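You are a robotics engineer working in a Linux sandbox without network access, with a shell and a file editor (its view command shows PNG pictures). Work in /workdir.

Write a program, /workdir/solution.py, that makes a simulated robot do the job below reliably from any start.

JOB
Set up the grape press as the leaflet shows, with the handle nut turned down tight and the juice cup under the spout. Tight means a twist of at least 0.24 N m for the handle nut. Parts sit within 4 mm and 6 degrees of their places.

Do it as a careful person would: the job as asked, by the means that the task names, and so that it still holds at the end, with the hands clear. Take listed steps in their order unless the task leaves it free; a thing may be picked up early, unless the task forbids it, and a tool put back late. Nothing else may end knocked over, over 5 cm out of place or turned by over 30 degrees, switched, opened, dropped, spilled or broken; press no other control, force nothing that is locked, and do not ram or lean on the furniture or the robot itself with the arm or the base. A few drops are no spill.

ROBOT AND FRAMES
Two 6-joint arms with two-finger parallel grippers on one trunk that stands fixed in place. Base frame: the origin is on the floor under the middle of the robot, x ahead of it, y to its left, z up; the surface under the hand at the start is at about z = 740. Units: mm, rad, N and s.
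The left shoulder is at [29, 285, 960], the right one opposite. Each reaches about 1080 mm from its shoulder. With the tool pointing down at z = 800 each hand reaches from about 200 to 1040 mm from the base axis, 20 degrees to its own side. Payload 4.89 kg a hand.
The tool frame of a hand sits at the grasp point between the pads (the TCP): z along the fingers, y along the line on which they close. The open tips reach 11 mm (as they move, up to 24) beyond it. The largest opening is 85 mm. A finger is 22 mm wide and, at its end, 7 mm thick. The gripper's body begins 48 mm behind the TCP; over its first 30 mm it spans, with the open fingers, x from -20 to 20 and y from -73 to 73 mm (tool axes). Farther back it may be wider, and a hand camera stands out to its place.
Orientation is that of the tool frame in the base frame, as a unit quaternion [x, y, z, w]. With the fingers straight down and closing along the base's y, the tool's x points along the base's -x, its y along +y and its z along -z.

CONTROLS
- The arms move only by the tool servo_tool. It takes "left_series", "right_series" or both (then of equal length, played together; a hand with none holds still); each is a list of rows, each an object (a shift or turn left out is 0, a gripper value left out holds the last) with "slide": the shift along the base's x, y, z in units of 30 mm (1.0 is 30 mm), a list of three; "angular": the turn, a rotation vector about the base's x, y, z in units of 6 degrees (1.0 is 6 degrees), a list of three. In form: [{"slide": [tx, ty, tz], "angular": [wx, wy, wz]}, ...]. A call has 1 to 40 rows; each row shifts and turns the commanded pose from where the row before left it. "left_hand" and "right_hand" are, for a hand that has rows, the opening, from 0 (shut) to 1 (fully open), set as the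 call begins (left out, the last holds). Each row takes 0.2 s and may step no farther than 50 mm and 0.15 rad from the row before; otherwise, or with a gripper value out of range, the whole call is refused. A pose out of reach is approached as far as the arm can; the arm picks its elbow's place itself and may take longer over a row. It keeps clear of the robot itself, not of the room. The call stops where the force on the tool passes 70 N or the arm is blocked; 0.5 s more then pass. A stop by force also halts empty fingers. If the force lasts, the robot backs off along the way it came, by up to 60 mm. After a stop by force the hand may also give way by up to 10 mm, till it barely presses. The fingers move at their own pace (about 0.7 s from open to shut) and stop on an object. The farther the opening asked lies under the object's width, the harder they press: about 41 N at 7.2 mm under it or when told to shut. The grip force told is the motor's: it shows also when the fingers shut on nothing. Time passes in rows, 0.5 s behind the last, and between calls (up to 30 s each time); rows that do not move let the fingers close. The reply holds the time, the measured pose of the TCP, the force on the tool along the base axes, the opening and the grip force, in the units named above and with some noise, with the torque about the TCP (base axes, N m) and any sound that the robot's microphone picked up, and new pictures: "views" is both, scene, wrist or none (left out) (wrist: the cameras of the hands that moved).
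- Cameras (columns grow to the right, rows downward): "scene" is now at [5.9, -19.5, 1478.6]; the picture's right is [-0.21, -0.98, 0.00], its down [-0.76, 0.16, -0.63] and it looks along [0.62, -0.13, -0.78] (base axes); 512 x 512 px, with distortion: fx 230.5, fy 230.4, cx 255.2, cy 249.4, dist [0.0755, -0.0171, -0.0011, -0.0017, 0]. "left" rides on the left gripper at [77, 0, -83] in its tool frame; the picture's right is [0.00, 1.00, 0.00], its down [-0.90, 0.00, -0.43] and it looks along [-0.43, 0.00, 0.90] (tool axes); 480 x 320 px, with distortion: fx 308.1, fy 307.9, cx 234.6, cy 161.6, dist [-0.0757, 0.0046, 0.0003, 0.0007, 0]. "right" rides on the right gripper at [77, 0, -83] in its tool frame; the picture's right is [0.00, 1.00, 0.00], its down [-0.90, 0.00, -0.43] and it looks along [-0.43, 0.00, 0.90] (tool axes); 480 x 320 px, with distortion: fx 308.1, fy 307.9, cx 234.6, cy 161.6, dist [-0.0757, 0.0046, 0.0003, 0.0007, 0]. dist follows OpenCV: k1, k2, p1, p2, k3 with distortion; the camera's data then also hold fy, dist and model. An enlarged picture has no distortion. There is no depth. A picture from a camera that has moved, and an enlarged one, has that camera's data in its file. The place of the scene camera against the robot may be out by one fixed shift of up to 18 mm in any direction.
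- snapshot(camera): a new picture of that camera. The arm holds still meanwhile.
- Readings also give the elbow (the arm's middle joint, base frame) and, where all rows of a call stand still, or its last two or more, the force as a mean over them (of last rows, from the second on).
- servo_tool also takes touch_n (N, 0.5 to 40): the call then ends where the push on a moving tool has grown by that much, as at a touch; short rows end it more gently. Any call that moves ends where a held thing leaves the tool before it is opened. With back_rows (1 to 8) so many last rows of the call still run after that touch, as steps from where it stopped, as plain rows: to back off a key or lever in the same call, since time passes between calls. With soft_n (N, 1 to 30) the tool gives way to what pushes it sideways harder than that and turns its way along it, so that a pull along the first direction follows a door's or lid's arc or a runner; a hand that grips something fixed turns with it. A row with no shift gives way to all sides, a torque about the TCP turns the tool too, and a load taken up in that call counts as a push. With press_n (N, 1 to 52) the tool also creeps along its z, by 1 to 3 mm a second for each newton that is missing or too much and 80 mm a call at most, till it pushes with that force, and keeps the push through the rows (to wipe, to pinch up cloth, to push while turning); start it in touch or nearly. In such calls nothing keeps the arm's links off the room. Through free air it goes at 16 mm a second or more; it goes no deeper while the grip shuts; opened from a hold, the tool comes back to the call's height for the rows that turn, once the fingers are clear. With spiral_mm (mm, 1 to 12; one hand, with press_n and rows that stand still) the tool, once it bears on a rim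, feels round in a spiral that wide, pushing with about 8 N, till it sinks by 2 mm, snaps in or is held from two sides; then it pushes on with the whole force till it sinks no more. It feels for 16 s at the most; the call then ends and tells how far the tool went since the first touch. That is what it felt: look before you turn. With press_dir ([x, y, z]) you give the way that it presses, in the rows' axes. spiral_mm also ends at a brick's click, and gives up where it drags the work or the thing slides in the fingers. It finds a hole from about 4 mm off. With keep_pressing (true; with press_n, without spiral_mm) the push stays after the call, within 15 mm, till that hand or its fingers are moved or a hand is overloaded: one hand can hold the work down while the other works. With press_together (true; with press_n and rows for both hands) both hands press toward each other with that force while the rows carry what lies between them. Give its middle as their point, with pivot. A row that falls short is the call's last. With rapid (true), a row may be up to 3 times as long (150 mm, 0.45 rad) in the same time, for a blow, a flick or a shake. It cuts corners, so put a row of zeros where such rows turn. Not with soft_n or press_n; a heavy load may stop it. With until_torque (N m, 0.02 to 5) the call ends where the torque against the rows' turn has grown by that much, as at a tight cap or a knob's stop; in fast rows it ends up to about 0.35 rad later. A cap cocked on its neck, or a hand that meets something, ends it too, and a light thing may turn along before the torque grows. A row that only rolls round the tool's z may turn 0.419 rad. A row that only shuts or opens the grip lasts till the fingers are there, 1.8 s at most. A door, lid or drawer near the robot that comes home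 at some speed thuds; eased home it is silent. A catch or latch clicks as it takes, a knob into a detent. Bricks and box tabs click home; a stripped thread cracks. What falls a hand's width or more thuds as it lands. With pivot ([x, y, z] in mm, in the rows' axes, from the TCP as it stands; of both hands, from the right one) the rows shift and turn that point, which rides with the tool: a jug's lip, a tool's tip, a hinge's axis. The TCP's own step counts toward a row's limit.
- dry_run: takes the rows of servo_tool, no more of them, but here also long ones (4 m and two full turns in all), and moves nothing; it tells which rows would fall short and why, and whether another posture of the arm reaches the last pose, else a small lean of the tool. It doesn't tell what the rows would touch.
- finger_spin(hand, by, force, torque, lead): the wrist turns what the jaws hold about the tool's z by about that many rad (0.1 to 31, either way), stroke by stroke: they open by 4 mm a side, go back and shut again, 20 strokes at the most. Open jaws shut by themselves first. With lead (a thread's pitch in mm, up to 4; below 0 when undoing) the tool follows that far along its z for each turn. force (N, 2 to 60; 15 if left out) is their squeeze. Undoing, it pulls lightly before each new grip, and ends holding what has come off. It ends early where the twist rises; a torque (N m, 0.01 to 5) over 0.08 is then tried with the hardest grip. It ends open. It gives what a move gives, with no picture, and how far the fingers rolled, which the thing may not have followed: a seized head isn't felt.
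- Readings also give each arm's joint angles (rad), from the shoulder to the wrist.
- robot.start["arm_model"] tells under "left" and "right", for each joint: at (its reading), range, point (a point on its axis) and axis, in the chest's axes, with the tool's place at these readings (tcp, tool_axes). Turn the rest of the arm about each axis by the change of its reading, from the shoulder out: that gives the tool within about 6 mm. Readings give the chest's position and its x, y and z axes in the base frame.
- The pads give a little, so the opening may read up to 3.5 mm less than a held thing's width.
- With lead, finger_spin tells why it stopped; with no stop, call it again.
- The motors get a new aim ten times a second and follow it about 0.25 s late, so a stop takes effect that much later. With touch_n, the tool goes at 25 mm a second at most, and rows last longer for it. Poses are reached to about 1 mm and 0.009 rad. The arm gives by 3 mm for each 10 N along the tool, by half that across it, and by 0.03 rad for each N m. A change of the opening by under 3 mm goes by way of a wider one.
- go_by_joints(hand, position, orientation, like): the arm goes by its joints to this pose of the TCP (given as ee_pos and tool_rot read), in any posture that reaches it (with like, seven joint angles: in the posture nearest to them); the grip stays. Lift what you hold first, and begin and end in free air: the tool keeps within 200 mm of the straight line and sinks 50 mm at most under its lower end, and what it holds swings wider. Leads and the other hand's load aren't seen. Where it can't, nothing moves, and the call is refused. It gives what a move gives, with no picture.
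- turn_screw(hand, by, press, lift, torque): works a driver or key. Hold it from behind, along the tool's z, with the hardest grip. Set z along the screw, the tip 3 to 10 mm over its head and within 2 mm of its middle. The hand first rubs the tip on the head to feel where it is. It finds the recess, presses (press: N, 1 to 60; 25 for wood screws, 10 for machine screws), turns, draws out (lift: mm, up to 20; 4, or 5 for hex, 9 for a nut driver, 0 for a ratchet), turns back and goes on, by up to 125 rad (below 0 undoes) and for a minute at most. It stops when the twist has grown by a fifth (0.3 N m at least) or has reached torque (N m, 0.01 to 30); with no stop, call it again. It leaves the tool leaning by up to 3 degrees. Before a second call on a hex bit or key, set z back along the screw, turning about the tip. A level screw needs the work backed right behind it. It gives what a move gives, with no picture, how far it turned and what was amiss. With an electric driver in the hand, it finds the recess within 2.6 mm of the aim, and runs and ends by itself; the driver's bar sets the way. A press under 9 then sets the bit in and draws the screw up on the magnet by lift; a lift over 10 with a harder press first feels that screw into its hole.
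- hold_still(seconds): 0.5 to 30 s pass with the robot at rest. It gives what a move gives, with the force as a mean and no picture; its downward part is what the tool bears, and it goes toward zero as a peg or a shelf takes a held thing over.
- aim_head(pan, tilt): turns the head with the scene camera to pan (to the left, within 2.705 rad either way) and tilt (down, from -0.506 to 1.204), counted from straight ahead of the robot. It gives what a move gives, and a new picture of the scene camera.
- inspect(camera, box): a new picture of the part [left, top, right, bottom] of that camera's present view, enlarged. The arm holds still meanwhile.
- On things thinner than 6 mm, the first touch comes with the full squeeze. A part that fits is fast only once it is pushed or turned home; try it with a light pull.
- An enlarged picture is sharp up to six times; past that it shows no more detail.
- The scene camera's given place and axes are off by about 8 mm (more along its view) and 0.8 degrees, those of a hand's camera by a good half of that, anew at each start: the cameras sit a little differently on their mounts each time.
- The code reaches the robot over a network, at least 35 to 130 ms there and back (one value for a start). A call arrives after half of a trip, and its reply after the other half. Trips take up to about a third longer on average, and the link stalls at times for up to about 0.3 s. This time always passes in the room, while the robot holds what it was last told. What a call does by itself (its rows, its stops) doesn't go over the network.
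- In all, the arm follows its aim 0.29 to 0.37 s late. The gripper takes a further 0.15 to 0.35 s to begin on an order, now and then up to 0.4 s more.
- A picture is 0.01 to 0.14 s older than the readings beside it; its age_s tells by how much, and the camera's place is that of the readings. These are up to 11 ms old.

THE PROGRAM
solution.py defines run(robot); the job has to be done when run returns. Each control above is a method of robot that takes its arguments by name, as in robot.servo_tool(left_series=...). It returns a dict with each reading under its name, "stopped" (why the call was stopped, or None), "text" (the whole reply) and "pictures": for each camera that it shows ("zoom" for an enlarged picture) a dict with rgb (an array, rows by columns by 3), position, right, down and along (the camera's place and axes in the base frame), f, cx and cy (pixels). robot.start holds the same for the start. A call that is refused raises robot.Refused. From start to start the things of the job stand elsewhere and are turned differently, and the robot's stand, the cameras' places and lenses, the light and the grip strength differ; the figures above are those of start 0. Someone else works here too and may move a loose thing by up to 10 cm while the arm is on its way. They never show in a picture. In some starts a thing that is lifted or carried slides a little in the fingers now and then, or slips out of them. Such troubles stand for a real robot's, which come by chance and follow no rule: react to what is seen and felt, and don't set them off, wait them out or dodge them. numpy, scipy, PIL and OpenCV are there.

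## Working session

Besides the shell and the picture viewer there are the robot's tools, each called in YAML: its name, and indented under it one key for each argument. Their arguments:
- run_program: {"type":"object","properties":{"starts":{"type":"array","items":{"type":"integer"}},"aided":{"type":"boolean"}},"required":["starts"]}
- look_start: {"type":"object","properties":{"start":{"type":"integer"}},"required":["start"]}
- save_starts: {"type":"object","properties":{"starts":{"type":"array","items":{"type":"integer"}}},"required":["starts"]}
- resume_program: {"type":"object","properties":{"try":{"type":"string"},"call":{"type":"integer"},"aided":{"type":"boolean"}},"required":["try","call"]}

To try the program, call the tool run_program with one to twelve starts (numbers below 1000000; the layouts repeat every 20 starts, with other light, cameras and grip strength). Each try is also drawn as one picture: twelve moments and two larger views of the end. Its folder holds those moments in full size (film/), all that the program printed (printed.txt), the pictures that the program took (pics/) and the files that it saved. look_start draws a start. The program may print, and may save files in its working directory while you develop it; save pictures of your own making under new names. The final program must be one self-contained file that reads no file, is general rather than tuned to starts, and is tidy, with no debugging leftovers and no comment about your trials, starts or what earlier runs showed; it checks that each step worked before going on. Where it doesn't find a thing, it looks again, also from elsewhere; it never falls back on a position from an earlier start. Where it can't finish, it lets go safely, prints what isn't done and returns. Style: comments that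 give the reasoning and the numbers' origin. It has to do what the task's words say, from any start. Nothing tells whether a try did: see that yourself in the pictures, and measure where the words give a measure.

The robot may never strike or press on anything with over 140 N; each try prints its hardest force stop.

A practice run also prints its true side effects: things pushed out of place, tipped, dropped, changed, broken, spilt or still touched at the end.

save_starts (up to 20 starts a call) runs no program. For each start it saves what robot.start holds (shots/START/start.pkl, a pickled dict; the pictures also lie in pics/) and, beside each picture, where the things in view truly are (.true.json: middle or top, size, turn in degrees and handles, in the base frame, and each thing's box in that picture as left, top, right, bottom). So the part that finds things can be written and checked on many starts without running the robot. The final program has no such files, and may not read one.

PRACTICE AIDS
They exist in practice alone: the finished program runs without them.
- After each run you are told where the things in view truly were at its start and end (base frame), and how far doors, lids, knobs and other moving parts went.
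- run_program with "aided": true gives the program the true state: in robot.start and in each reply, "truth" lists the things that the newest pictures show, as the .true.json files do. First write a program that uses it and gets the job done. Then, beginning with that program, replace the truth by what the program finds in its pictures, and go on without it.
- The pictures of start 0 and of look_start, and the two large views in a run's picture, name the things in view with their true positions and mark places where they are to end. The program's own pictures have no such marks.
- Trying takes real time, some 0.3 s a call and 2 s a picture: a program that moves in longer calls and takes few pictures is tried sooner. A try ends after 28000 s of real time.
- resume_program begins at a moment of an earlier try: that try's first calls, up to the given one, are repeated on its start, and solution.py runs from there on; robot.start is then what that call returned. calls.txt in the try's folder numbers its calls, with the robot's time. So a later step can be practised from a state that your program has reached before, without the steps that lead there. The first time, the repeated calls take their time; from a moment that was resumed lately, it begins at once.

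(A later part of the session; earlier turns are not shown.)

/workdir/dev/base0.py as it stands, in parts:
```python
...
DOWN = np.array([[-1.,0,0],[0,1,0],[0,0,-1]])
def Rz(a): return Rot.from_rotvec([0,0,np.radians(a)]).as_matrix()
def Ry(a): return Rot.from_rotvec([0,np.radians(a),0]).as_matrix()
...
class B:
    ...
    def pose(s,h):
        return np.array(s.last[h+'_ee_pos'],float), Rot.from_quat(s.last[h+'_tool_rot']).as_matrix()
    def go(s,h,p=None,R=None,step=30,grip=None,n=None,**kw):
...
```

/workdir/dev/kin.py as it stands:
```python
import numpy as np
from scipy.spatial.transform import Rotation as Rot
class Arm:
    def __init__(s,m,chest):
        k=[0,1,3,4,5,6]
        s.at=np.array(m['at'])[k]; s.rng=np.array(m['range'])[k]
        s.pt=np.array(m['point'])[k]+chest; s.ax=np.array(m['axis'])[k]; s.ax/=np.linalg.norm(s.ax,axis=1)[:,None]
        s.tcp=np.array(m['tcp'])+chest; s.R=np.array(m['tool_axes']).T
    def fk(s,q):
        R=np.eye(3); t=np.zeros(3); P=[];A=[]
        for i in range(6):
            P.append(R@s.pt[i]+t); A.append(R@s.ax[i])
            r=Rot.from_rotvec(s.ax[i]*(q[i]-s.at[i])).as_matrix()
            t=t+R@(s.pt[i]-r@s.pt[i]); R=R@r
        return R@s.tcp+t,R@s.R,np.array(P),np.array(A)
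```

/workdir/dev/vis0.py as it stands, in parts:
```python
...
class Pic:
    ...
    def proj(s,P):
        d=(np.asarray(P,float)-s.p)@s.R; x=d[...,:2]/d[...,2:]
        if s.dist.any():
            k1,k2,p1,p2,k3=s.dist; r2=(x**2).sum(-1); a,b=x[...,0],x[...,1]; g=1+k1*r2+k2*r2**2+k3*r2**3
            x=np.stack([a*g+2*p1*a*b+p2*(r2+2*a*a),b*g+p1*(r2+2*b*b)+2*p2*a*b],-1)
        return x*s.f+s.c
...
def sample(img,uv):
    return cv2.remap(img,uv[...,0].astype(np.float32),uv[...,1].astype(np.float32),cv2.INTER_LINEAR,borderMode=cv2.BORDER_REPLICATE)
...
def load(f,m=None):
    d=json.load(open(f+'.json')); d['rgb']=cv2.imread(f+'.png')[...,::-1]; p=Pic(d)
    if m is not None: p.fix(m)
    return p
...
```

```bash
cd /workdir; python3 -c "
import sys; sys.path.insert(0,'dev'); from kin import *; import pickle
L=pickle.load(open('runs/006_start0/log.pkl','rb'))
q0=np.array(L[0][6]); prev=None
f=lambda v,n=1:' '.join(f'{x:.{n}f}' for x in v)
for d,w,tp,tR,p,R,q in L:
    s=f(p-[700,0,1000])+' | '+f(np.delete(q-q0,2)*1000,0)
    print(f(tp-[700,0,1000],2),'w',f(w[1:2]),'->',s,'|',f(np.degrees(Rot.from_matrix(R@tR.T).as_rotvec())))
"
```

```text
0.25 0.00 0.00 w 0.0 -> 2.3 -0.5 0.5 | 0 0 0 0 0 0 | 0.1 -0.1 0.1
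0.50 0.00 0.00 w 0.0 -> 1.3 -0.4 -0.6 | 0 0 5 3 0 0 | 0.1 -0.1 0.1
0.75 0.00 0.00 w 0.0 -> 2.2 -0.5 -0.3 | 0 2 1 3 0 0 | 0.1 -0.1 0.1
1.00 0.00 0.00 w 0.0 -> 2.2 -0.5 -0.4 | 0 2 1 3 0 0 | 0.1 -0.1 0.1
1.25 0.00 0.00 w 0.0 -> 2.2 -0.5 -0.4 | 0 2 1 3 0 0 | 0.1 -0.1 0.1
1.50 0.00 0.00 w 0.0 -> 2.2 -0.5 -0.4 | 0 2 1 3 0 0 | 0.1 -0.1 0.1
1.75 0.00 0.00 w 0.0 -> 1.3 -0.2 0.3 | 0 -2 3 1 0 0 | 0.1 -0.1 0.1
2.00 0.00 0.00 w 0.0 -> 1.5 -0.1 0.1 | 0 0 3 1 0 0 | 0.1 -0.1 0.1
2.25 0.00 0.00 w 0.0 -> 1.5 -0.2 0.2 | 0 0 3 1 0 0 | 0.1 -0.1 0.1
2.50 0.00 0.00 w 0.0 -> 1.5 -0.2 0.2 | 0 0 3 1 0 0 | 0.1 -0.1 0.1
2.75 0.00 0.00 w 0.0 -> 2.6 -0.6 0.2 | -1 2 0 0 0 0 | 0.1 -0.1 0.1
3.00 0.00 0.00 w 0.0 -> 2.6 -0.6 0.2 | 0 2 0 1 0 0 | 0.1 -0.1 0.1
2.75 0.00 0.00 w 0.0 -> 2.5 -0.7 -0.9 | 0 2 1 3 0 0 | 0.1 -0.1 0.1
2.50 0.00 0.00 w 0.0 -> 2.8 0.3 0.0 | -1 0 1 1 -1 -2 | 0.1 -0.1 0.1
2.25 0.00 0.00 w 0.0 -> 2.8 0.1 -0.1 | -1 2 1 1 -1 -2 | 0.1 -0.1 0.1
2.00 0.00 0.00 w 0.0 -> 2.8 0.1 -0.1 | -1 2 1 1 -1 -2 | 0.1 -0.1 0.1
1.75 0.00 0.00 w 0.0 -> 1.8 0.4 0.9 | -1 -2 3 0 -1 0 | 0.1 -0.1 0.1
1.50 0.00 0.00 w 0.0 -> 1.8 0.5 0.7 | -1 -2 3 1 -1 0 | 0.1 -0.1 0.1
1.25 0.00 0.00 w 0.0 -> 0.9 0.7 -0.3 | -1 -2 7 5 0 0 | 0.1 -0.1 0.1
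1.00 0.00 0.00 w 0.0 -> 0.6 -0.4 -0.3 | 0 -2 7 3 0 0 | 0.1 -0.1 0.1
0.75 0.00 0.00 w 0.0 -> 0.6 -0.3 -0.3 | 0 -2 7 3 0 0 | 0.1 -0.1 0.1
0.50 0.00 0.00 w 0.0 -> 1.7 -0.6 -0.3 | 0 0 3 3 0 0 | 0.1 -0.1 0.1
0.25 0.00 0.00 w 0.0 -> 0.5 -1.4 -0.1 | 2 -2 5 3 2 2 | 0.1 -0.1 0.1
0.00 0.00 0.00 w 0.0 -> 0.6 -1.4 -0.1 | 2 0 5 3 2 2 | 0.1 -0.1 0.1
0.00 0.25 0.00 w 0.0 -> 0.6 -1.4 -0.1 | 2 0 5 3 2 2 | 0.1 -0.1 0.1
0.00 0.50 0.00 w 0.0 -> -0.6 -1.0 -0.2 | 2 -4 8 5 2 2 | 0.1 -0.1 0.1
0.00 0.75 0.00 w 0.0 -> -0.4 -0.2 -0.3 | 0 -4 8 5 0 0 | 0.1 -0.1 0.1
0.00 1.00 0.00 w 0.0 -> -0.4 -0.2 -0.3 | 0 -4 8 5 0 2 | 0.1 -0.1 0.1
0.00 1.25 0.00 w 0.0 -> -0.4 -0.2 -0.3 | 0 -4 8 5 0 2 | 0.1 -0.1 0.1
0.00 1.50 0.00 w 0.0 -> -0.4 -0.2 -0.3 | 0 -4 8 5 0 2 | 0.1 -0.1 0.1
0.00 1.75 0.00 w 0.0 -> -0.2 0.9 -0.2 | -1 -4 10 5 0 0 | 0.1 -0.1 0.1
0.00 2.00 0.00 w 0.0 -> -0.2 0.9 -0.2 | -1 -5 10 5 0 0 | 0.1 -0.1 0.1
0.00 2.25 0.00 w 0.0 -> -0.2 0.9 -0.2 | -1 -4 10 5 0 0 | 0.1 -0.1 0.1
0.00 2.50 0.00 w 0.0 -> 0.1 1.9 -1.6 | -3 -4 12 8 -1 -2 | 0.1 -0.1 0.1
0.00 2.75 0.00 w 0.0 -> 0.1 1.9 -0.5 | -3 -5 12 7 -1 -2 | 0.1 -0.1 0.1
0.00 3.00 0.00 w 0.0 -> 0.1 1.9 -0.5 | -3 -5 12 7 -1 -2 | 0.1 -0.1 0.1
0.00 2.75 0.00 w 0.0 -> 0.0 3.1 -0.5 | -5 -5 14 7 -3 -4 | 0.1 -0.1 0.1
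0.00 2.50 0.00 w 0.0 -> 0.0 3.0 -0.5 | -5 -5 14 7 -3 -4 | 0.1 -0.1 0.1
0.00 2.25 0.00 w 0.0 -> 0.0 3.1 -0.5 | -5 -5 14 7 -3 -4 | 0.1 -0.1 0.1
0.00 2.00 0.00 w 0.0 -> 0.1 1.9 -1.5 | -3 -4 12 8 -1 -2 | 0.1 -0.1 0.1
0.00 1.75 0.00 w 0.0 -> 0.1 2.0 -1.4 | -3 -4 12 8 -1 -2 | 0.1 -0.1 0.1
0.00 1.50 0.00 w 0.0 -> -0.3 0.7 -1.3 | -1 -4 12 8 0 0 | 0.1 -0.1 0.1
0.00 1.25 0.00 w 0.0 -> -0.4 0.8 -0.2 | -1 -4 10 5 0 0 | 0.1 -0.1 0.1
0.00 1.00 0.00 w 0.0 -> -0.3 1.0 0.7 | -1 -5 10 3 0 0 | 0.1 -0.1 0.1
0.00 0.75 0.00 w 0.0 -> -0.3 1.0 0.6 | -1 -5 10 3 0 0 | 0.1 -0.1 0.1
0.00 0.50 0.00 w 0.0 -> -0.4 1.0 0.6 | -1 -5 10 3 0 0 | 0.1 -0.1 0.1
0.00 0.25 0.00 w 0.0 -> -0.3 1.0 -0.5 | -1 -4 10 5 0 0 | 0.1 -0.1 0.1
0.00 0.00 0.00 w 0.0 -> -0.5 -0.1 -0.3 | 0 -4 10 5 0 2 | 0.1 -0.1 0.1
0.00 0.00 -0.25 w 0.0 -> -0.5 -0.0 -0.3 | 0 -4 10 5 0 2 | 0.1 -0.1 0.1
0.00 0.00 -0.50 w 0.0 -> -0.5 -0.0 -0.3 | 0 -4 10 5 0 2 | 0.1 -0.1 0.1
0.00 0.00 -0.75 w 0.0 -> -0.5 -0.0 -0.3 | 0 -4 10 5 0 2 | 0.1 -0.1 0.1
0.00 0.00 -1.00 w 0.0 -> -0.5 -0.0 -0.3 | 0 -4 10 5 0 2 | 0.1 -0.1 0.1
0.00 0.00 -1.25 w 0.0 -> -1.4 0.2 -1.6 | 0 -4 14 8 0 2 | 0.1 -0.1 0.1
0.00 0.00 -1.50 w 0.0 -> -0.2 -0.2 -1.9 | 0 -2 10 8 0 0 | 0.2 0.0 0.1
0.00 0.00 -1.75 w 0.0 -> -0.3 1.0 -1.7 | -1 -2 12 8 0 0 | 0.1 -0.1 0.1
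0.00 0.00 -2.00 w 0.0 -> -0.3 1.0 -1.7 | -1 -2 12 8 0 0 | 0.1 -0.1 0.1
0.00 0.00 -2.00 w 0.1 -> -0.5 0.1 -1.8 | 0 -2 10 8 0 0 | 0.1 -0.2 0.1
0.00 0.00 -2.00 w 0.1 -> 0.5 0.6 -1.9 | -1 0 8 8 0 0 | 0.1 -0.3 0.1
0.00 0.00 -2.00 w 0.1 -> 0.4 -0.6 -2.0 | 0 0 8 8 0 2 | 0.1 -0.4 0.1
0.00 0.00 -2.00 w 0.1 -> -0.7 -0.4 -1.6 | 0 -2 7 -6 0 2 | 0.3 -0.0 0.1
0.00 0.00 -2.00 w 0.1 -> -0.7 -0.4 -1.6 | 0 -2 7 -6 0 2 | 0.3 -0.1 0.1
0.00 0.00 -2.00 w 0.1 -> -0.6 -0.4 -1.7 | 0 -2 7 -6 0 2 | 0.3 -0.2 0.1
0.00 0.00 -2.00 w 0.1 -> -0.7 -0.4 -1.7 | 0 -2 7 -6 0 2 | 0.3 -0.3 0.1
0.00 0.00 -2.00 w 0.1 -> -0.8 -0.2 -0.9 | 0 -4 5 -7 0 2 | 0.3 -0.4 0.1
0.00 0.00 -2.00 w 0.1 -> -0.5 0.8 -1.7 | -5 -4 5 -16 -12 5 | -0.1 0.2 0.1
0.00 0.00 -2.00 w 0.1 -> -0.5 0.7 -1.4 | -3 -5 3 -16 -10 5 | -0.1 -0.0 0.2
0.00 0.00 -2.00 w 0.1 -> -0.5 0.7 -1.4 | -3 -5 3 -16 -10 5 | -0.1 -0.1 0.2
0.00 0.00 -2.00 w 0.1 -> -0.5 0.7 -1.4 | -3 -5 3 -16 -10 5 | -0.1 -0.2 0.2
0.00 0.00 -2.00 w -0.1 -> -0.5 0.7 -1.4 | -3 -5 3 -16 -10 5 | -0.1 -0.1 0.2
0.00 0.00 -2.00 w -0.1 -> -0.5 0.7 -1.4 | -3 -5 3 -16 -10 5 | -0.1 -0.0 0.2
0.00 0.00 -2.00 w -0.1 -> -0.5 0.7 -1.4 | -3 -5 3 -16 -10 5 | -0.1 0.1 0.2
0.00 0.00 -2.00 w -0.1 -> -0.5 0.7 -1.4 | -3 -5 3 -16 -10 5 | -0.1 0.2 0.2
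0.00 0.00 -2.00 w -0.1 -> 0.2 0.4 -1.5 | -5 -4 1 -18 -12 5 | -0.1 0.4 0.1
0.00 0.00 -2.00 w -0.1 -> -0.1 0.2 -1.6 | -1 -2 5 -9 -3 2 | 0.2 0.0 0.1
0.00 0.00 -2.00 w -0.1 -> -0.1 0.3 -1.4 | -1 -4 3 -11 -5 2 | 0.1 0.2 0.0
0.00 0.00 -2.00 w -0.1 -> -0.1 0.3 -1.4 | -1 -4 3 -11 -5 2 | 0.1 0.3 0.0
0.00 0.00 -2.00 w -0.1 -> -0.5 -0.6 -1.7 | 0 -2 8 5 -1 2 | -0.0 -0.1 -0.0
0.00 0.00 -2.00 w -0.1 -> -0.2 0.3 -2.5 | -1 -2 10 7 -3 2 | -0.0 -0.0 -0.0
0.00 0.00 -2.00 w -0.1 -> 0.6 -0.7 -2.7 | 0 2 7 5 -3 2 | -0.0 0.1 -0.0
0.00 0.00 -2.00 w -0.1 -> 0.4 -0.5 -1.5 | 0 0 7 3 -3 2 | -0.0 0.2 -0.0
0.00 0.00 18.00 w 0.0 -> 1.7 0.1 17.9 | -1 -24 -16 -42 -3 0 | -0.0 0.2 -0.0
0.00 0.00 -2.00 w 0.0 -> 0.1 -0.8 -2.2 | 0 0 7 7 -1 2 | -0.0 0.2 -0.0
0.00 0.00 18.00 w 0.0 -> 0.5 0.4 16.6 | -1 -24 -11 -39 -3 2 | -0.0 0.2 -0.0
0.00 0.00 -2.00 w 0.0 -> 0.2 -1.0 -2.4 | 0 2 7 5 -1 2 | -0.0 0.2 -0.0
0.00 0.00 18.00 w 0.0 -> -0.1 -2.9 17.7 | 4 -23 -16 -42 0 5 | -0.0 0.2 -0.0
0.00 0.00 -2.00 w 0.0 -> -1.0 -1.6 -2.2 | 2 0 8 7 -1 3 | -0.0 0.1 0.0
0.00 0.00 18.00 w 0.0 -> -0.7 -0.2 17.5 | 0 -26 -11 -41 -3 2 | -0.0 0.2 -0.0
0.30 0.00 -2.00 w 0.0 -> 0.2 0.5 -1.8 | -1 -2 8 5 -3 0 | -0.0 0.2 -0.0
0.30 0.00 18.00 w 0.0 -> 0.0 -0.5 17.2 | 0 -24 -11 -41 -3 2 | -0.0 0.2 -0.0
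0.60 0.00 -2.00 w 0.0 -> -0.4 -1.6 -1.7 | 2 0 7 5 -1 3 | -0.0 0.2 -0.0
0.60 0.00 18.00 w 0.0 -> -0.4 -2.1 17.1 | 2 -23 -14 -41 0 3 | -0.0 0.2 -0.0
0.90 0.00 -2.00 w 0.0 -> 0.7 -1.4 -2.6 | 0 2 5 5 -1 3 | -0.0 0.1 0.0
0.90 0.00 18.00 w 0.0 -> 1.0 -1.2 18.7 | 0 -24 -18 -46 -1 3 | -0.0 0.2 -0.0
1.20 0.00 -2.00 w 0.0 -> 1.2 -0.4 -1.1 | -1 0 5 3 -3 2 | -0.0 0.2 -0.0
1.20 0.00 18.00 w 0.0 -> 1.7 -0.8 18.2 | -1 -23 -18 -46 -3 2 | -0.0 0.2 -0.0
1.50 0.00 -2.00 w 0.0 -> 1.6 -0.5 -2.4 | -1 3 3 5 -3 2 | -0.0 0.2 -0.0
1.50 0.00 18.00 w 0.0 -> 0.7 -0.4 17.9 | -1 -24 -16 -44 -3 2 | -0.0 0.2 -0.0
1.80 0.00 -2.00 w 0.0 -> 3.6 -1.0 -2.1 | -1 7 -2 1 -3 2 | -0.0 0.2 -0.0
```

```bash
cd /workdir; cat >> dev/base0.py <<'E'
    def exact(s,h,p,R,tol=0.6,**kw):
        s.go(h,p,R,**kw)
        for i in range(4):
            q,Q=s.pose(h); w=np.degrees(np.linalg.norm(Rot.from_matrix(R@Q.T).as_rotvec()))
            if np.linalg.norm((q-p)[:2])<tol and w<0.45: break
            s.go(h,q+(p-q)*0.8,R if w>0.4 else None)
E
cat dev/base0.py - > solution.py <<'E'
def run(robot):
    np.set_printoptions(precision=2,suppress=True,linewidth=200)
    b=B(robot); h='left'
    a=-6; R=Rz(a)@Ry(-40)@DOWN; p=np.array([665,155,852.])-Rz(a)@[3,0,0]
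    b.go(h,p+[0,0,70],R,grip=0.3)
    b.exact(h,p,R,step=15)
    b.go(h,grip=0); g,G=b.pose(h)
    foot=G.T@(np.array([665,155,746.])-g); foot[1]=0; print(foot)
    b.go(h,g+[0,0,170],step=15)
    b.go('right',[500,-400,1100])
    C=np.array([730.3,-90.0,820.2]); a=90
    S=C+Rz(a)@[59,0,0]; R=Rz(a-90)@Ry(-40)@DOWN
    b.go(h,S+[0,0,90]-R@foot,R)
    for off in ([0,0],[0,1],[0,2],[0,-1],[0,-2],[1,0],[2,0],[-1,0],[-2,0],[0,0]):
        b.exact(h,S+[*off,3]-R@foot,R,step=10)
        q,Q=b.pose(h); e0=q+Q@foot-S
        r=b.go(h,q+[0,0,-12],step=1.5,touch_n=4)
        q,Q=b.pose(h); print(off,e0,q+Q@foot-S,r['left_ft_force'],r['left_ft_torque'])
        b.go(h,[q[0],q[1],(S-R@foot)[2]+5],step=5)
    b.exact(h,S+[2,2,3]-R@foot,R,step=10)
    r=robot.servo_tool(left_series=[{}]*3,press_n=10,spiral_mm=4,press_dir=[0,0,-1],views='wrist'); b.last=r
    print(r['text'][:700]); q,Q=b.pose(h); print(q+Q@foot-S)
E
```

```text
(no output)
```

run_program:
  starts: [0]

```text
start 0: the program ran to its end; ended at 66 s after 50 calls; force stops 0; side effects: gp stave5 is still touched; picture: runs/007_start0/film.png
truly, at the start (base frame, mm): strainer disc middle [539.0, 150.0, 752.0], turned 64.0 degrees; pressing plate middle [605.0, -351.0, 771.0], turned 125.0 degrees; oak spacer middle [515.0, 2.0, 755.0], turned -73.0 degrees; oak spacer middle [544.0, -83.0, 755.0], turned 8.0 degrees; thrust washer middle [571.0, -145.0, 744.0], turned 97.0 degrees; oak stave middle [670.0, 207.0, 801.0], turned 174.0 degrees; oak stave middle [710.0, 203.0, 801.0], turned 174.0 degrees; oak stave middle [750.0, 198.0, 801.0], turned 174.0 degrees; oak stave middle [790.0, 194.0, 801.0], turned 174.0 degrees; oak stave middle [830.0, 190.0, 801.0], turned 174.0 degrees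; oak stave middle [665.0, 155.0, 801.0], turned 174.0 degrees; oak stave middle [705.0, 151.0, 801.0], turned 174.0 degrees; oak stave middle [744.0, 147.0, 801.0], turned 174.0 degrees; oak stave middle [784.0, 143.0, 801.0], turned 174.0 degrees; oak stave middle [824.0, 138.0, 801.0], turned 174.0 degrees; basket hoop middle [758.0, -279.0, 751.0], turned 90.0 degrees
truly, at the end (base frame, mm): strainer disc middle [539.0, 150.0, 752.0], turned 64.0 degrees; pressing plate middle [605.0, -351.0, 771.0], turned 125.0 degrees; oak spacer middle [515.0, 2.0, 755.0], turned -73.0 degrees; oak spacer middle [544.0, -83.0, 755.0], turned 8.0 degrees; thrust washer middle [571.0, -145.0, 744.0], turned 97.0 degrees; oak stave middle [670.0, 207.0, 801.0], turned 174.0 degrees; oak stave middle [710.0, 203.0, 801.0], turned 174.0 degrees; oak stave middle [750.0, 198.0, 801.0], turned 174.0 degrees; oak stave middle [730.0, -31.0, 855.0], turned -180.0 degrees; oak stave middle [705.0, 151.0, 801.0], turned 174.0 degrees; oak stave middle [784.0, 143.0, 801.0], turned 174.0 degrees; oak stave middle [824.0, 138.0, 801.0], turned 174.0 degrees; basket hoop middle [758.0, -279.0, 751.0], turned 90.0 degrees; juice cup middle [625.0, -213.0, 761.0], turned 102.0 degrees; handle nut middle [503.0, -239.0, 751.0], turned 95.0 degrees; press pan middle [723.0, -90.0, 859.0], turned -90.0 degrees
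0.3] [0.03, 0.01, 0.01]
STOP stopped in row 5 (left hand): the force on the tool changed by as much as was asked; the commanded pose now lies on the row's line, as far along as the tool got
[0, 1] [-0.32  0.57  2.88] [-1.69  0.54 -1.32] [-0.4, -0.3, 0.1] [-0.03, 0.0, 0.0]
STOP stopped in row 5 (left hand): the force on the tool changed by as much as was asked; the commanded pose now lies on the row's line, as far along as the tool got
[0, 2] [-0.26  1.14  2.21] [-1.09  0.13 -1.42] [-1.8, 0.4, -0.6] [0.05, 0.24, -0.02]
[0, -1] [-0.26 -1.5   2.71] [-1.66 -0.2  -9.2 ] [0.2, -0.7, 0.4] [-0.03, -0.04, 0.0]
STOP stopped in row 3 (left hand): the force on the tool changed by as much as was asked; the commanded pose now lies on the row's line, as far along as the tool got
[0, -2] [-0.16 -1.34  3.31] [-0.13 -1.44  2.69] [0.7, -0.1, 0.9] [0.05, 0.02, -0.01]
STOP stopped in row 4 (left hand): the force on the tool changed by as much as was asked; the commanded pose now lies on the row's line, as far along as the tool got
[1, 0] [ 1.94 -0.1   4.11] [1.07 0.2  4.1 ] [0.5, -0.6, 1.0] [-0.02, -0.08, 0.0]
STOP stopped in row 4 (left hand): the force on the tool changed by as much as was asked; the commanded pose now lies on the row's line, as far along as the tool got
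[2, 0] [1.88 0.7  3.98] [2.07 0.5  4.  ] [0.2, -1.0, 0.2] [-0.03, -0.08, 0.02]
[-1, 0] [-1.23  0.2   3.99] [-1.22  0.1  -7.62] [-0.8, -0.1, -0.4] [-0.01, 0.09, -0.03]
[-2, 0] [-2.13 -0.3   3.39] [-1.03 -0.34 -8.1 ] [-1.8, 0.2, 1.3] [0.05, 0.21, 0.04]
STOP stopped in row 4 (left hand): the force on the tool changed by as much as was asked; the commanded pose now lies on the row's line, as far along as the tool got
[0, 0] [-0.72  0.1   3.78] [-0.72  0.1   1.98] [-0.3, -0.1, -0.9] [0.01, 0.04, -0.02]
clock: 65.7
left_ee_pos: [726.1, -29.9, 909.1]
left_tool_rot: [-0.006, 0.935, -0.004, 0.355]
left_ft_force: [0.0, 0.1, 1.6]
left_mean force: [-2.25, -0.55, 4.9]
left_ft_torque: [-0.03, 0.0, 0.02]
left_width: 10.2
left_grasp_force: 40.8
left_joint angles: [0.527, 0.723, 0.0, 1.538, 2.916, 1.908, 0.424]
left_elbow: [298.9, 274.4, 1279.5]
right_ee_pos: [499.3, -400.1, 1101.0]
right_tool_rot: [0.0, 1.0, 0.0, 0.0]
right_ft_force: [0.3, -0.2, -0.6]
right_mean force: [0.17, -0.04, -0.13]
right_ft_torque: [0.02, -0.02, 0.03]
right_width: 85.1
right_grasp_force: 0.0
right_joint angles: [-0.265, -0.169, 0.0, 1.833, 1.663, 1.571, -0.265]
right_elbow: [-7.6, -397.2, 1380.4]
left joints allow a turn abou
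[  1.9   -0.08 -15.97]
```

```bash
cd /workdir; head -30 runs/007_start0/printed.txt | cut -c1-250
```

```text
[65.05  0.   82.49]
[0, 0] [-0.12 -0.1   2.88] [-1.59  0.1  -9.62] [-0.2, -0.2, -0.3] [0.03, 0.01, 0.01]
STOP stopped in row 5 (left hand): the force on the tool changed by as much as was asked; the commanded pose now lies on the row's line, as far along as the tool got
[0, 1] [-0.32  0.57  2.88] [-1.69  0.54 -1.32] [-0.4, -0.3, 0.1] [-0.03, 0.0, 0.0]
STOP stopped in row 5 (left hand): the force on the tool changed by as much as was asked; the commanded pose now lies on the row's line, as far along as the tool got
[0, 2] [-0.26  1.14  2.21] [-1.09  0.13 -1.42] [-1.8, 0.4, -0.6] [0.05, 0.24, -0.02]
[0, -1] [-0.26 -1.5   2.71] [-1.66 -0.2  -9.2 ] [0.2, -0.7, 0.4] [-0.03, -0.04, 0.0]
STOP stopped in row 3 (left hand): the force on the tool changed by as much as was asked; the commanded pose now lies on the row's line, as far along as the tool got
[0, -2] [-0.16 -1.34  3.31] [-0.13 -1.44  2.69] [0.7, -0.1, 0.9] [0.05, 0.02, -0.01]
STOP stopped in row 4 (left hand): the force on the tool changed by as much as was asked; the commanded pose now lies on the row's line, as far along as the tool got
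[1, 0] [ 1.94 -0.1   4.11] [1.07 0.2  4.1 ] [0.5, -0.6, 1.0] [-0.02, -0.08, 0.0]
STOP stopped in row 4 (left hand): the force on the tool changed by as much as was asked; the commanded pose now lies on the row's line, as far along as the tool got
[2, 0] [1.88 0.7  3.98] [2.07 0.5  4.  ] [0.2, -1.0, 0.2] [-0.03, -0.08, 0.02]
[-1, 0] [-1.23  0.2   3.99] [-1.22  0.1  -7.62] [-0.8, -0.1, -0.4] [-0.01, 0.09, -0.03]
[-2, 0] [-2.13 -0.3   3.39] [-1.03 -0.34 -8.1 ] [-1.8, 0.2, 1.3] [0.05, 0.21, 0.04]
STOP stopped in row 4 (left hand): the force on the tool changed by as much as was asked; the commanded pose now lies on the row's line, as far along as the tool got
[0, 0] [-0.72  0.1   3.78] [-0.72  0.1   1.98] [-0.3, -0.1, -0.9] [0.01, 0.04, -0.02]
clock: 65.7
left_ee_pos: [726.1, -29.9, 909.1]
left_tool_rot: [-0.006, 0.935, -0.004, 0.355]
left_ft_force: [0.0, 0.1, 1.6]
left_mean force: [-2.25, -0.55, 4.9]
left_ft_torque: [-0.03, 0.0, 0.02]
left_width: 10.2
left_grasp_force: 40.8
left_joint angles: [0.527, 0.723, 0.0, 1.538, 2.916, 1.908, 0.424]
left_elbow: [298.9, 274.4, 1279.5]
right_ee_pos: [499.3, -400.1, 1101.0]
right_tool_rot: [0.0, 1.0, 0.0, 0.0]
right_ft_force: [0.3, -0.2, -0.6]
```

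```bash
cd /workdir; cat > tmp/f3.py <<'E'
import sys; sys.path.insert(0,'dev'); from vis0 import *
from kin import *
import json
def ortho(pic,z,x0,x1,y0,y1,s):
    X,Y=np.meshgrid(np.arange(x0,x1,s),np.arange(y0,y1,s),indexing='ij'); P=np.stack([X,Y,0*X+z],-1)
    return sample(pic.rgb.astype(np.float32),pic.proj(P)),P
def margin(side,p,R):
    s=np.array([60,420*side,960.]); z=R[:,2]; w=p-242*z-s; r=np.hypot(*w[:2]); a=np.arctan2(w[1],w[0])+side*np.arcsin(127/r)
    e=np.array([np.cos(a),np.sin(a),0]); n=np.array([-e[1],e[0],0]); a5=np.cross(z,n); a5/=np.linalg.norm(a5)
    w4=w-100*a5; return 817-np.hypot(w4@e,w4[2])
DOWN = np.array([[-1.,0,0],[0,1,0],[0,0,-1]])
def T(h,l): return Rot.from_euler('yz',[-l,h],degrees=True).as_matrix()@DOWN
out={}
for s in range(20):
    st=pickle.load(open(f'shots/{s}/start.pkl','rb')); p=Pic(st['pictures']['scene'])
    im,P=ortho(p,815,300,1100,-700,700,4.)
    red=np.clip((im[...,0]-im[...,1])/(im[...,0]+im[...,1]+20)*4-0.8,0,1)
    k=np.hypot(*np.meshgrid(*[np.arange(-100,101,4.)]*2))<94
    sc=cv2.filter2D(red,-1,k.astype(np.float32)/k.sum()); i=np.unravel_index(sc.argmax(),sc.shape); c=P[i]
    tr=json.load(open(f'shots/{s}/pics/000_scene.true.json'))['things']
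    hoop=[t for t in tr if t['name']=='basket hoop'][0]['centre']
    sv=[t for t in tr if t['name']=='oak stave']
    m={}
    for h,side in (('left',1),('right',-1)):
        pic=Pic(st['pictures'][h]); R=Rot.from_quat(st[h+'_tool_rot']).as_matrix()
        m[h]=(R.T@(pic.p-st[h+'_ee_pos'])).round(),np.degrees(np.arccos(-pic.R[2,2])).round(),pic.f[0].round()
    def sock(side):
        return min(max(margin(side,c+[59*np.cos(np.radians(a)),59*np.sin(np.radians(a)),115],T(a+d,40)) for d in (90,-90)) for a in range(18,360,36))
    def rack(side): return min(margin(side,np.array(t['centre'])+[0,0,55],T(t['yaw']+180,40)) for t in sv)
    print(s,c[:2],sc.max().round(2),'nut L/R',[int(margin(sd,np.r_[c[:2],1005],DOWN)) for sd in (1,-1)],'sock',[int(sock(sd)) for sd in (1,-1)],'rack',[int(rack(sd)) for sd in (1,-1)],*m['left'],*m['right'])
L=pickle.load(open('runs/004_start0/log.pkl','rb')); A=[];B=[]
for e in L[:12]:
    r=e['r']; R=Rot.from_quat(r['right_tool_rot']).as_matrix(); z=list(e['z'].values())[0]
    A.append(np.c_[R,np.eye(3)]); B.append(z['position']-np.array(r['right_ee_pos']))
A=np.vstack(A);B=np.concatenate(B); x=np.linalg.lstsq(A,B,rcond=None)[0]; print(x,(A@x-B).std())
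print(margin(1,np.array([532.8,175.4,1032.3]),DOWN), 817-np.sqrt(425**2+392**2+2*425*392*np.cos(1.763)))
E
python3 tmp/f3.py
```

```text
0 [728. -96.] 0.78 nut L/R [28, 123] sock [39, 107] rack [241, 33] [ 77.  -0. -83.] 25.0 308.0 [ 76.   0. -84.] 25.0 308.0
1 [780. -60.] 0.82 nut L/R [8, 65] sock [14, 50] rack [155, 61] [ 78.   0. -83.] 26.0 308.0 [ 78.  -0. -84.] 26.0 308.0
2 [840. -88.] 0.83 nut L/R [-53, 25] sock [-51, -1] rack [143, 21] [ 77.  -0. -83.] 25.0 308.0 [ 76.  -1. -84.] 26.0 308.0
3 [ 680. -196.] 0.83 nut L/R [0, 199] sock [-9, 168] rack [177, 207] [ 76.  -1. -83.] 26.0 308.0 [ 76.   0. -84.] 26.0 308.0
4 [688. -36.] 0.86 nut L/R [92, 129] sock [107, 130] rack [334, 38] [ 77.  -0. -83.] 25.0 308.0 [ 76.   0. -84.] 25.0 308.0
5 [860. -28.] 0.88 nut L/R [-40, -15] sock [-49, -33] rack [174, -27] [ 77.   0. -83.] 25.0 308.0 [ 77.  -0. -84.] 25.0 308.0
6 [716.  12.] 0.81 nut L/R [95, 83] sock [97, 90] rack [302, 5] [ 76.   0. -82.] 25.0 308.0 [ 77.   1. -84.] 25.0 308.0
7 [ 792. -144.] 0.82 nut L/R [-47, 86] sock [-38, 53] rack [164, 58] [ 78.  -0. -83.] 25.0 308.0 [ 76.  -1. -84.] 26.0 308.0
8 [840. -36.] 0.8 nut L/R [-27, 4] sock [-33, -12] rack [127, -15] [ 76.   0. -83.] 25.0 308.0 [ 77.   1. -84.] 25.0 308.0
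9 [736. -92.] 0.83 nut L/R [24, 115] sock [37, 99] rack [207, 111] [ 77.  -0. -83.] 25.0 308.0 [ 76.  -0. -84.] 25.0 308.0
10 [752. -96.] 0.71 nut L/R [10, 103] sock [23, 84] rack [190, 50] [ 76.   0. -83.] 25.0 308.0 [ 77.   1. -84.] 25.0 308.0
11 [680. -96.] 0.86 nut L/R [63, 162] sock [70, 153] rack [309, 96] [ 77.   0. -83.] 25.0 308.0 [ 77.  -1. -84.] 25.0 308.0
12 [776. -32.] 0.8 nut L/R [25, 56] sock [27, 47] rack [229, -28] [ 77.  -1. -83.] 26.0 308.0 [ 77.  -1. -84.] 26.0 308.0
13 [812.  -4.] 0.78 nut L/R [10, 14] sock [3, 5] rack [207, -47] [ 77.  -0. -83.] 26.0 308.0 [ 76.  -0. -84.] 26.0 308.0
14 [ 796. -192.] 0.81 nut L/R [-78, 97] sock [-77, 67] rack [108, 103] [ 76.  -0. -83.] 26.0 308.0 [ 76.   1. -84.] 26.0 308.0
15 [636. -96.] 0.8 nut L/R [94, 197] sock [96, 194] rack [311, 124] [ 77.   0. -83.] 25.0 308.0 [ 78.   0. -84.] 25.0 308.0
16 [ 668. -140.] 0.77 nut L/R [44, 190] sock [42, 172] rack [285, 100] [ 77.   0. -83.] 25.0 308.0 [ 77.  -1. -84.] 26.0 308.0
17 [788.   4.] 0.84 nut L/R [33, 29] sock [27, 25] rack [228, -58] [ 77.  -0. -83.] 25.0 308.0 [ 77.  -1. -83.] 25.0 308.0
18 [628. -84.] 0.82 nut L/R [107, 198] sock [111, 199] rack [348, 140] [ 77.   0. -83.] 26.0 308.0 [ 78.  -0. -84.] 26.0 308.0
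19 [820. -72.] 0.78 nut L/R [-29, 36] sock [-26, 14] rack [103, 24] [ 76.   0. -83.] 26.0 308.0 [ 76.   1. -84.] 26.0 308.0
[ 77.02  -0.   -82.98   0.97   0.42   0.92] 0.16158462648070432
294.85637206732406 296.76897506941793
```

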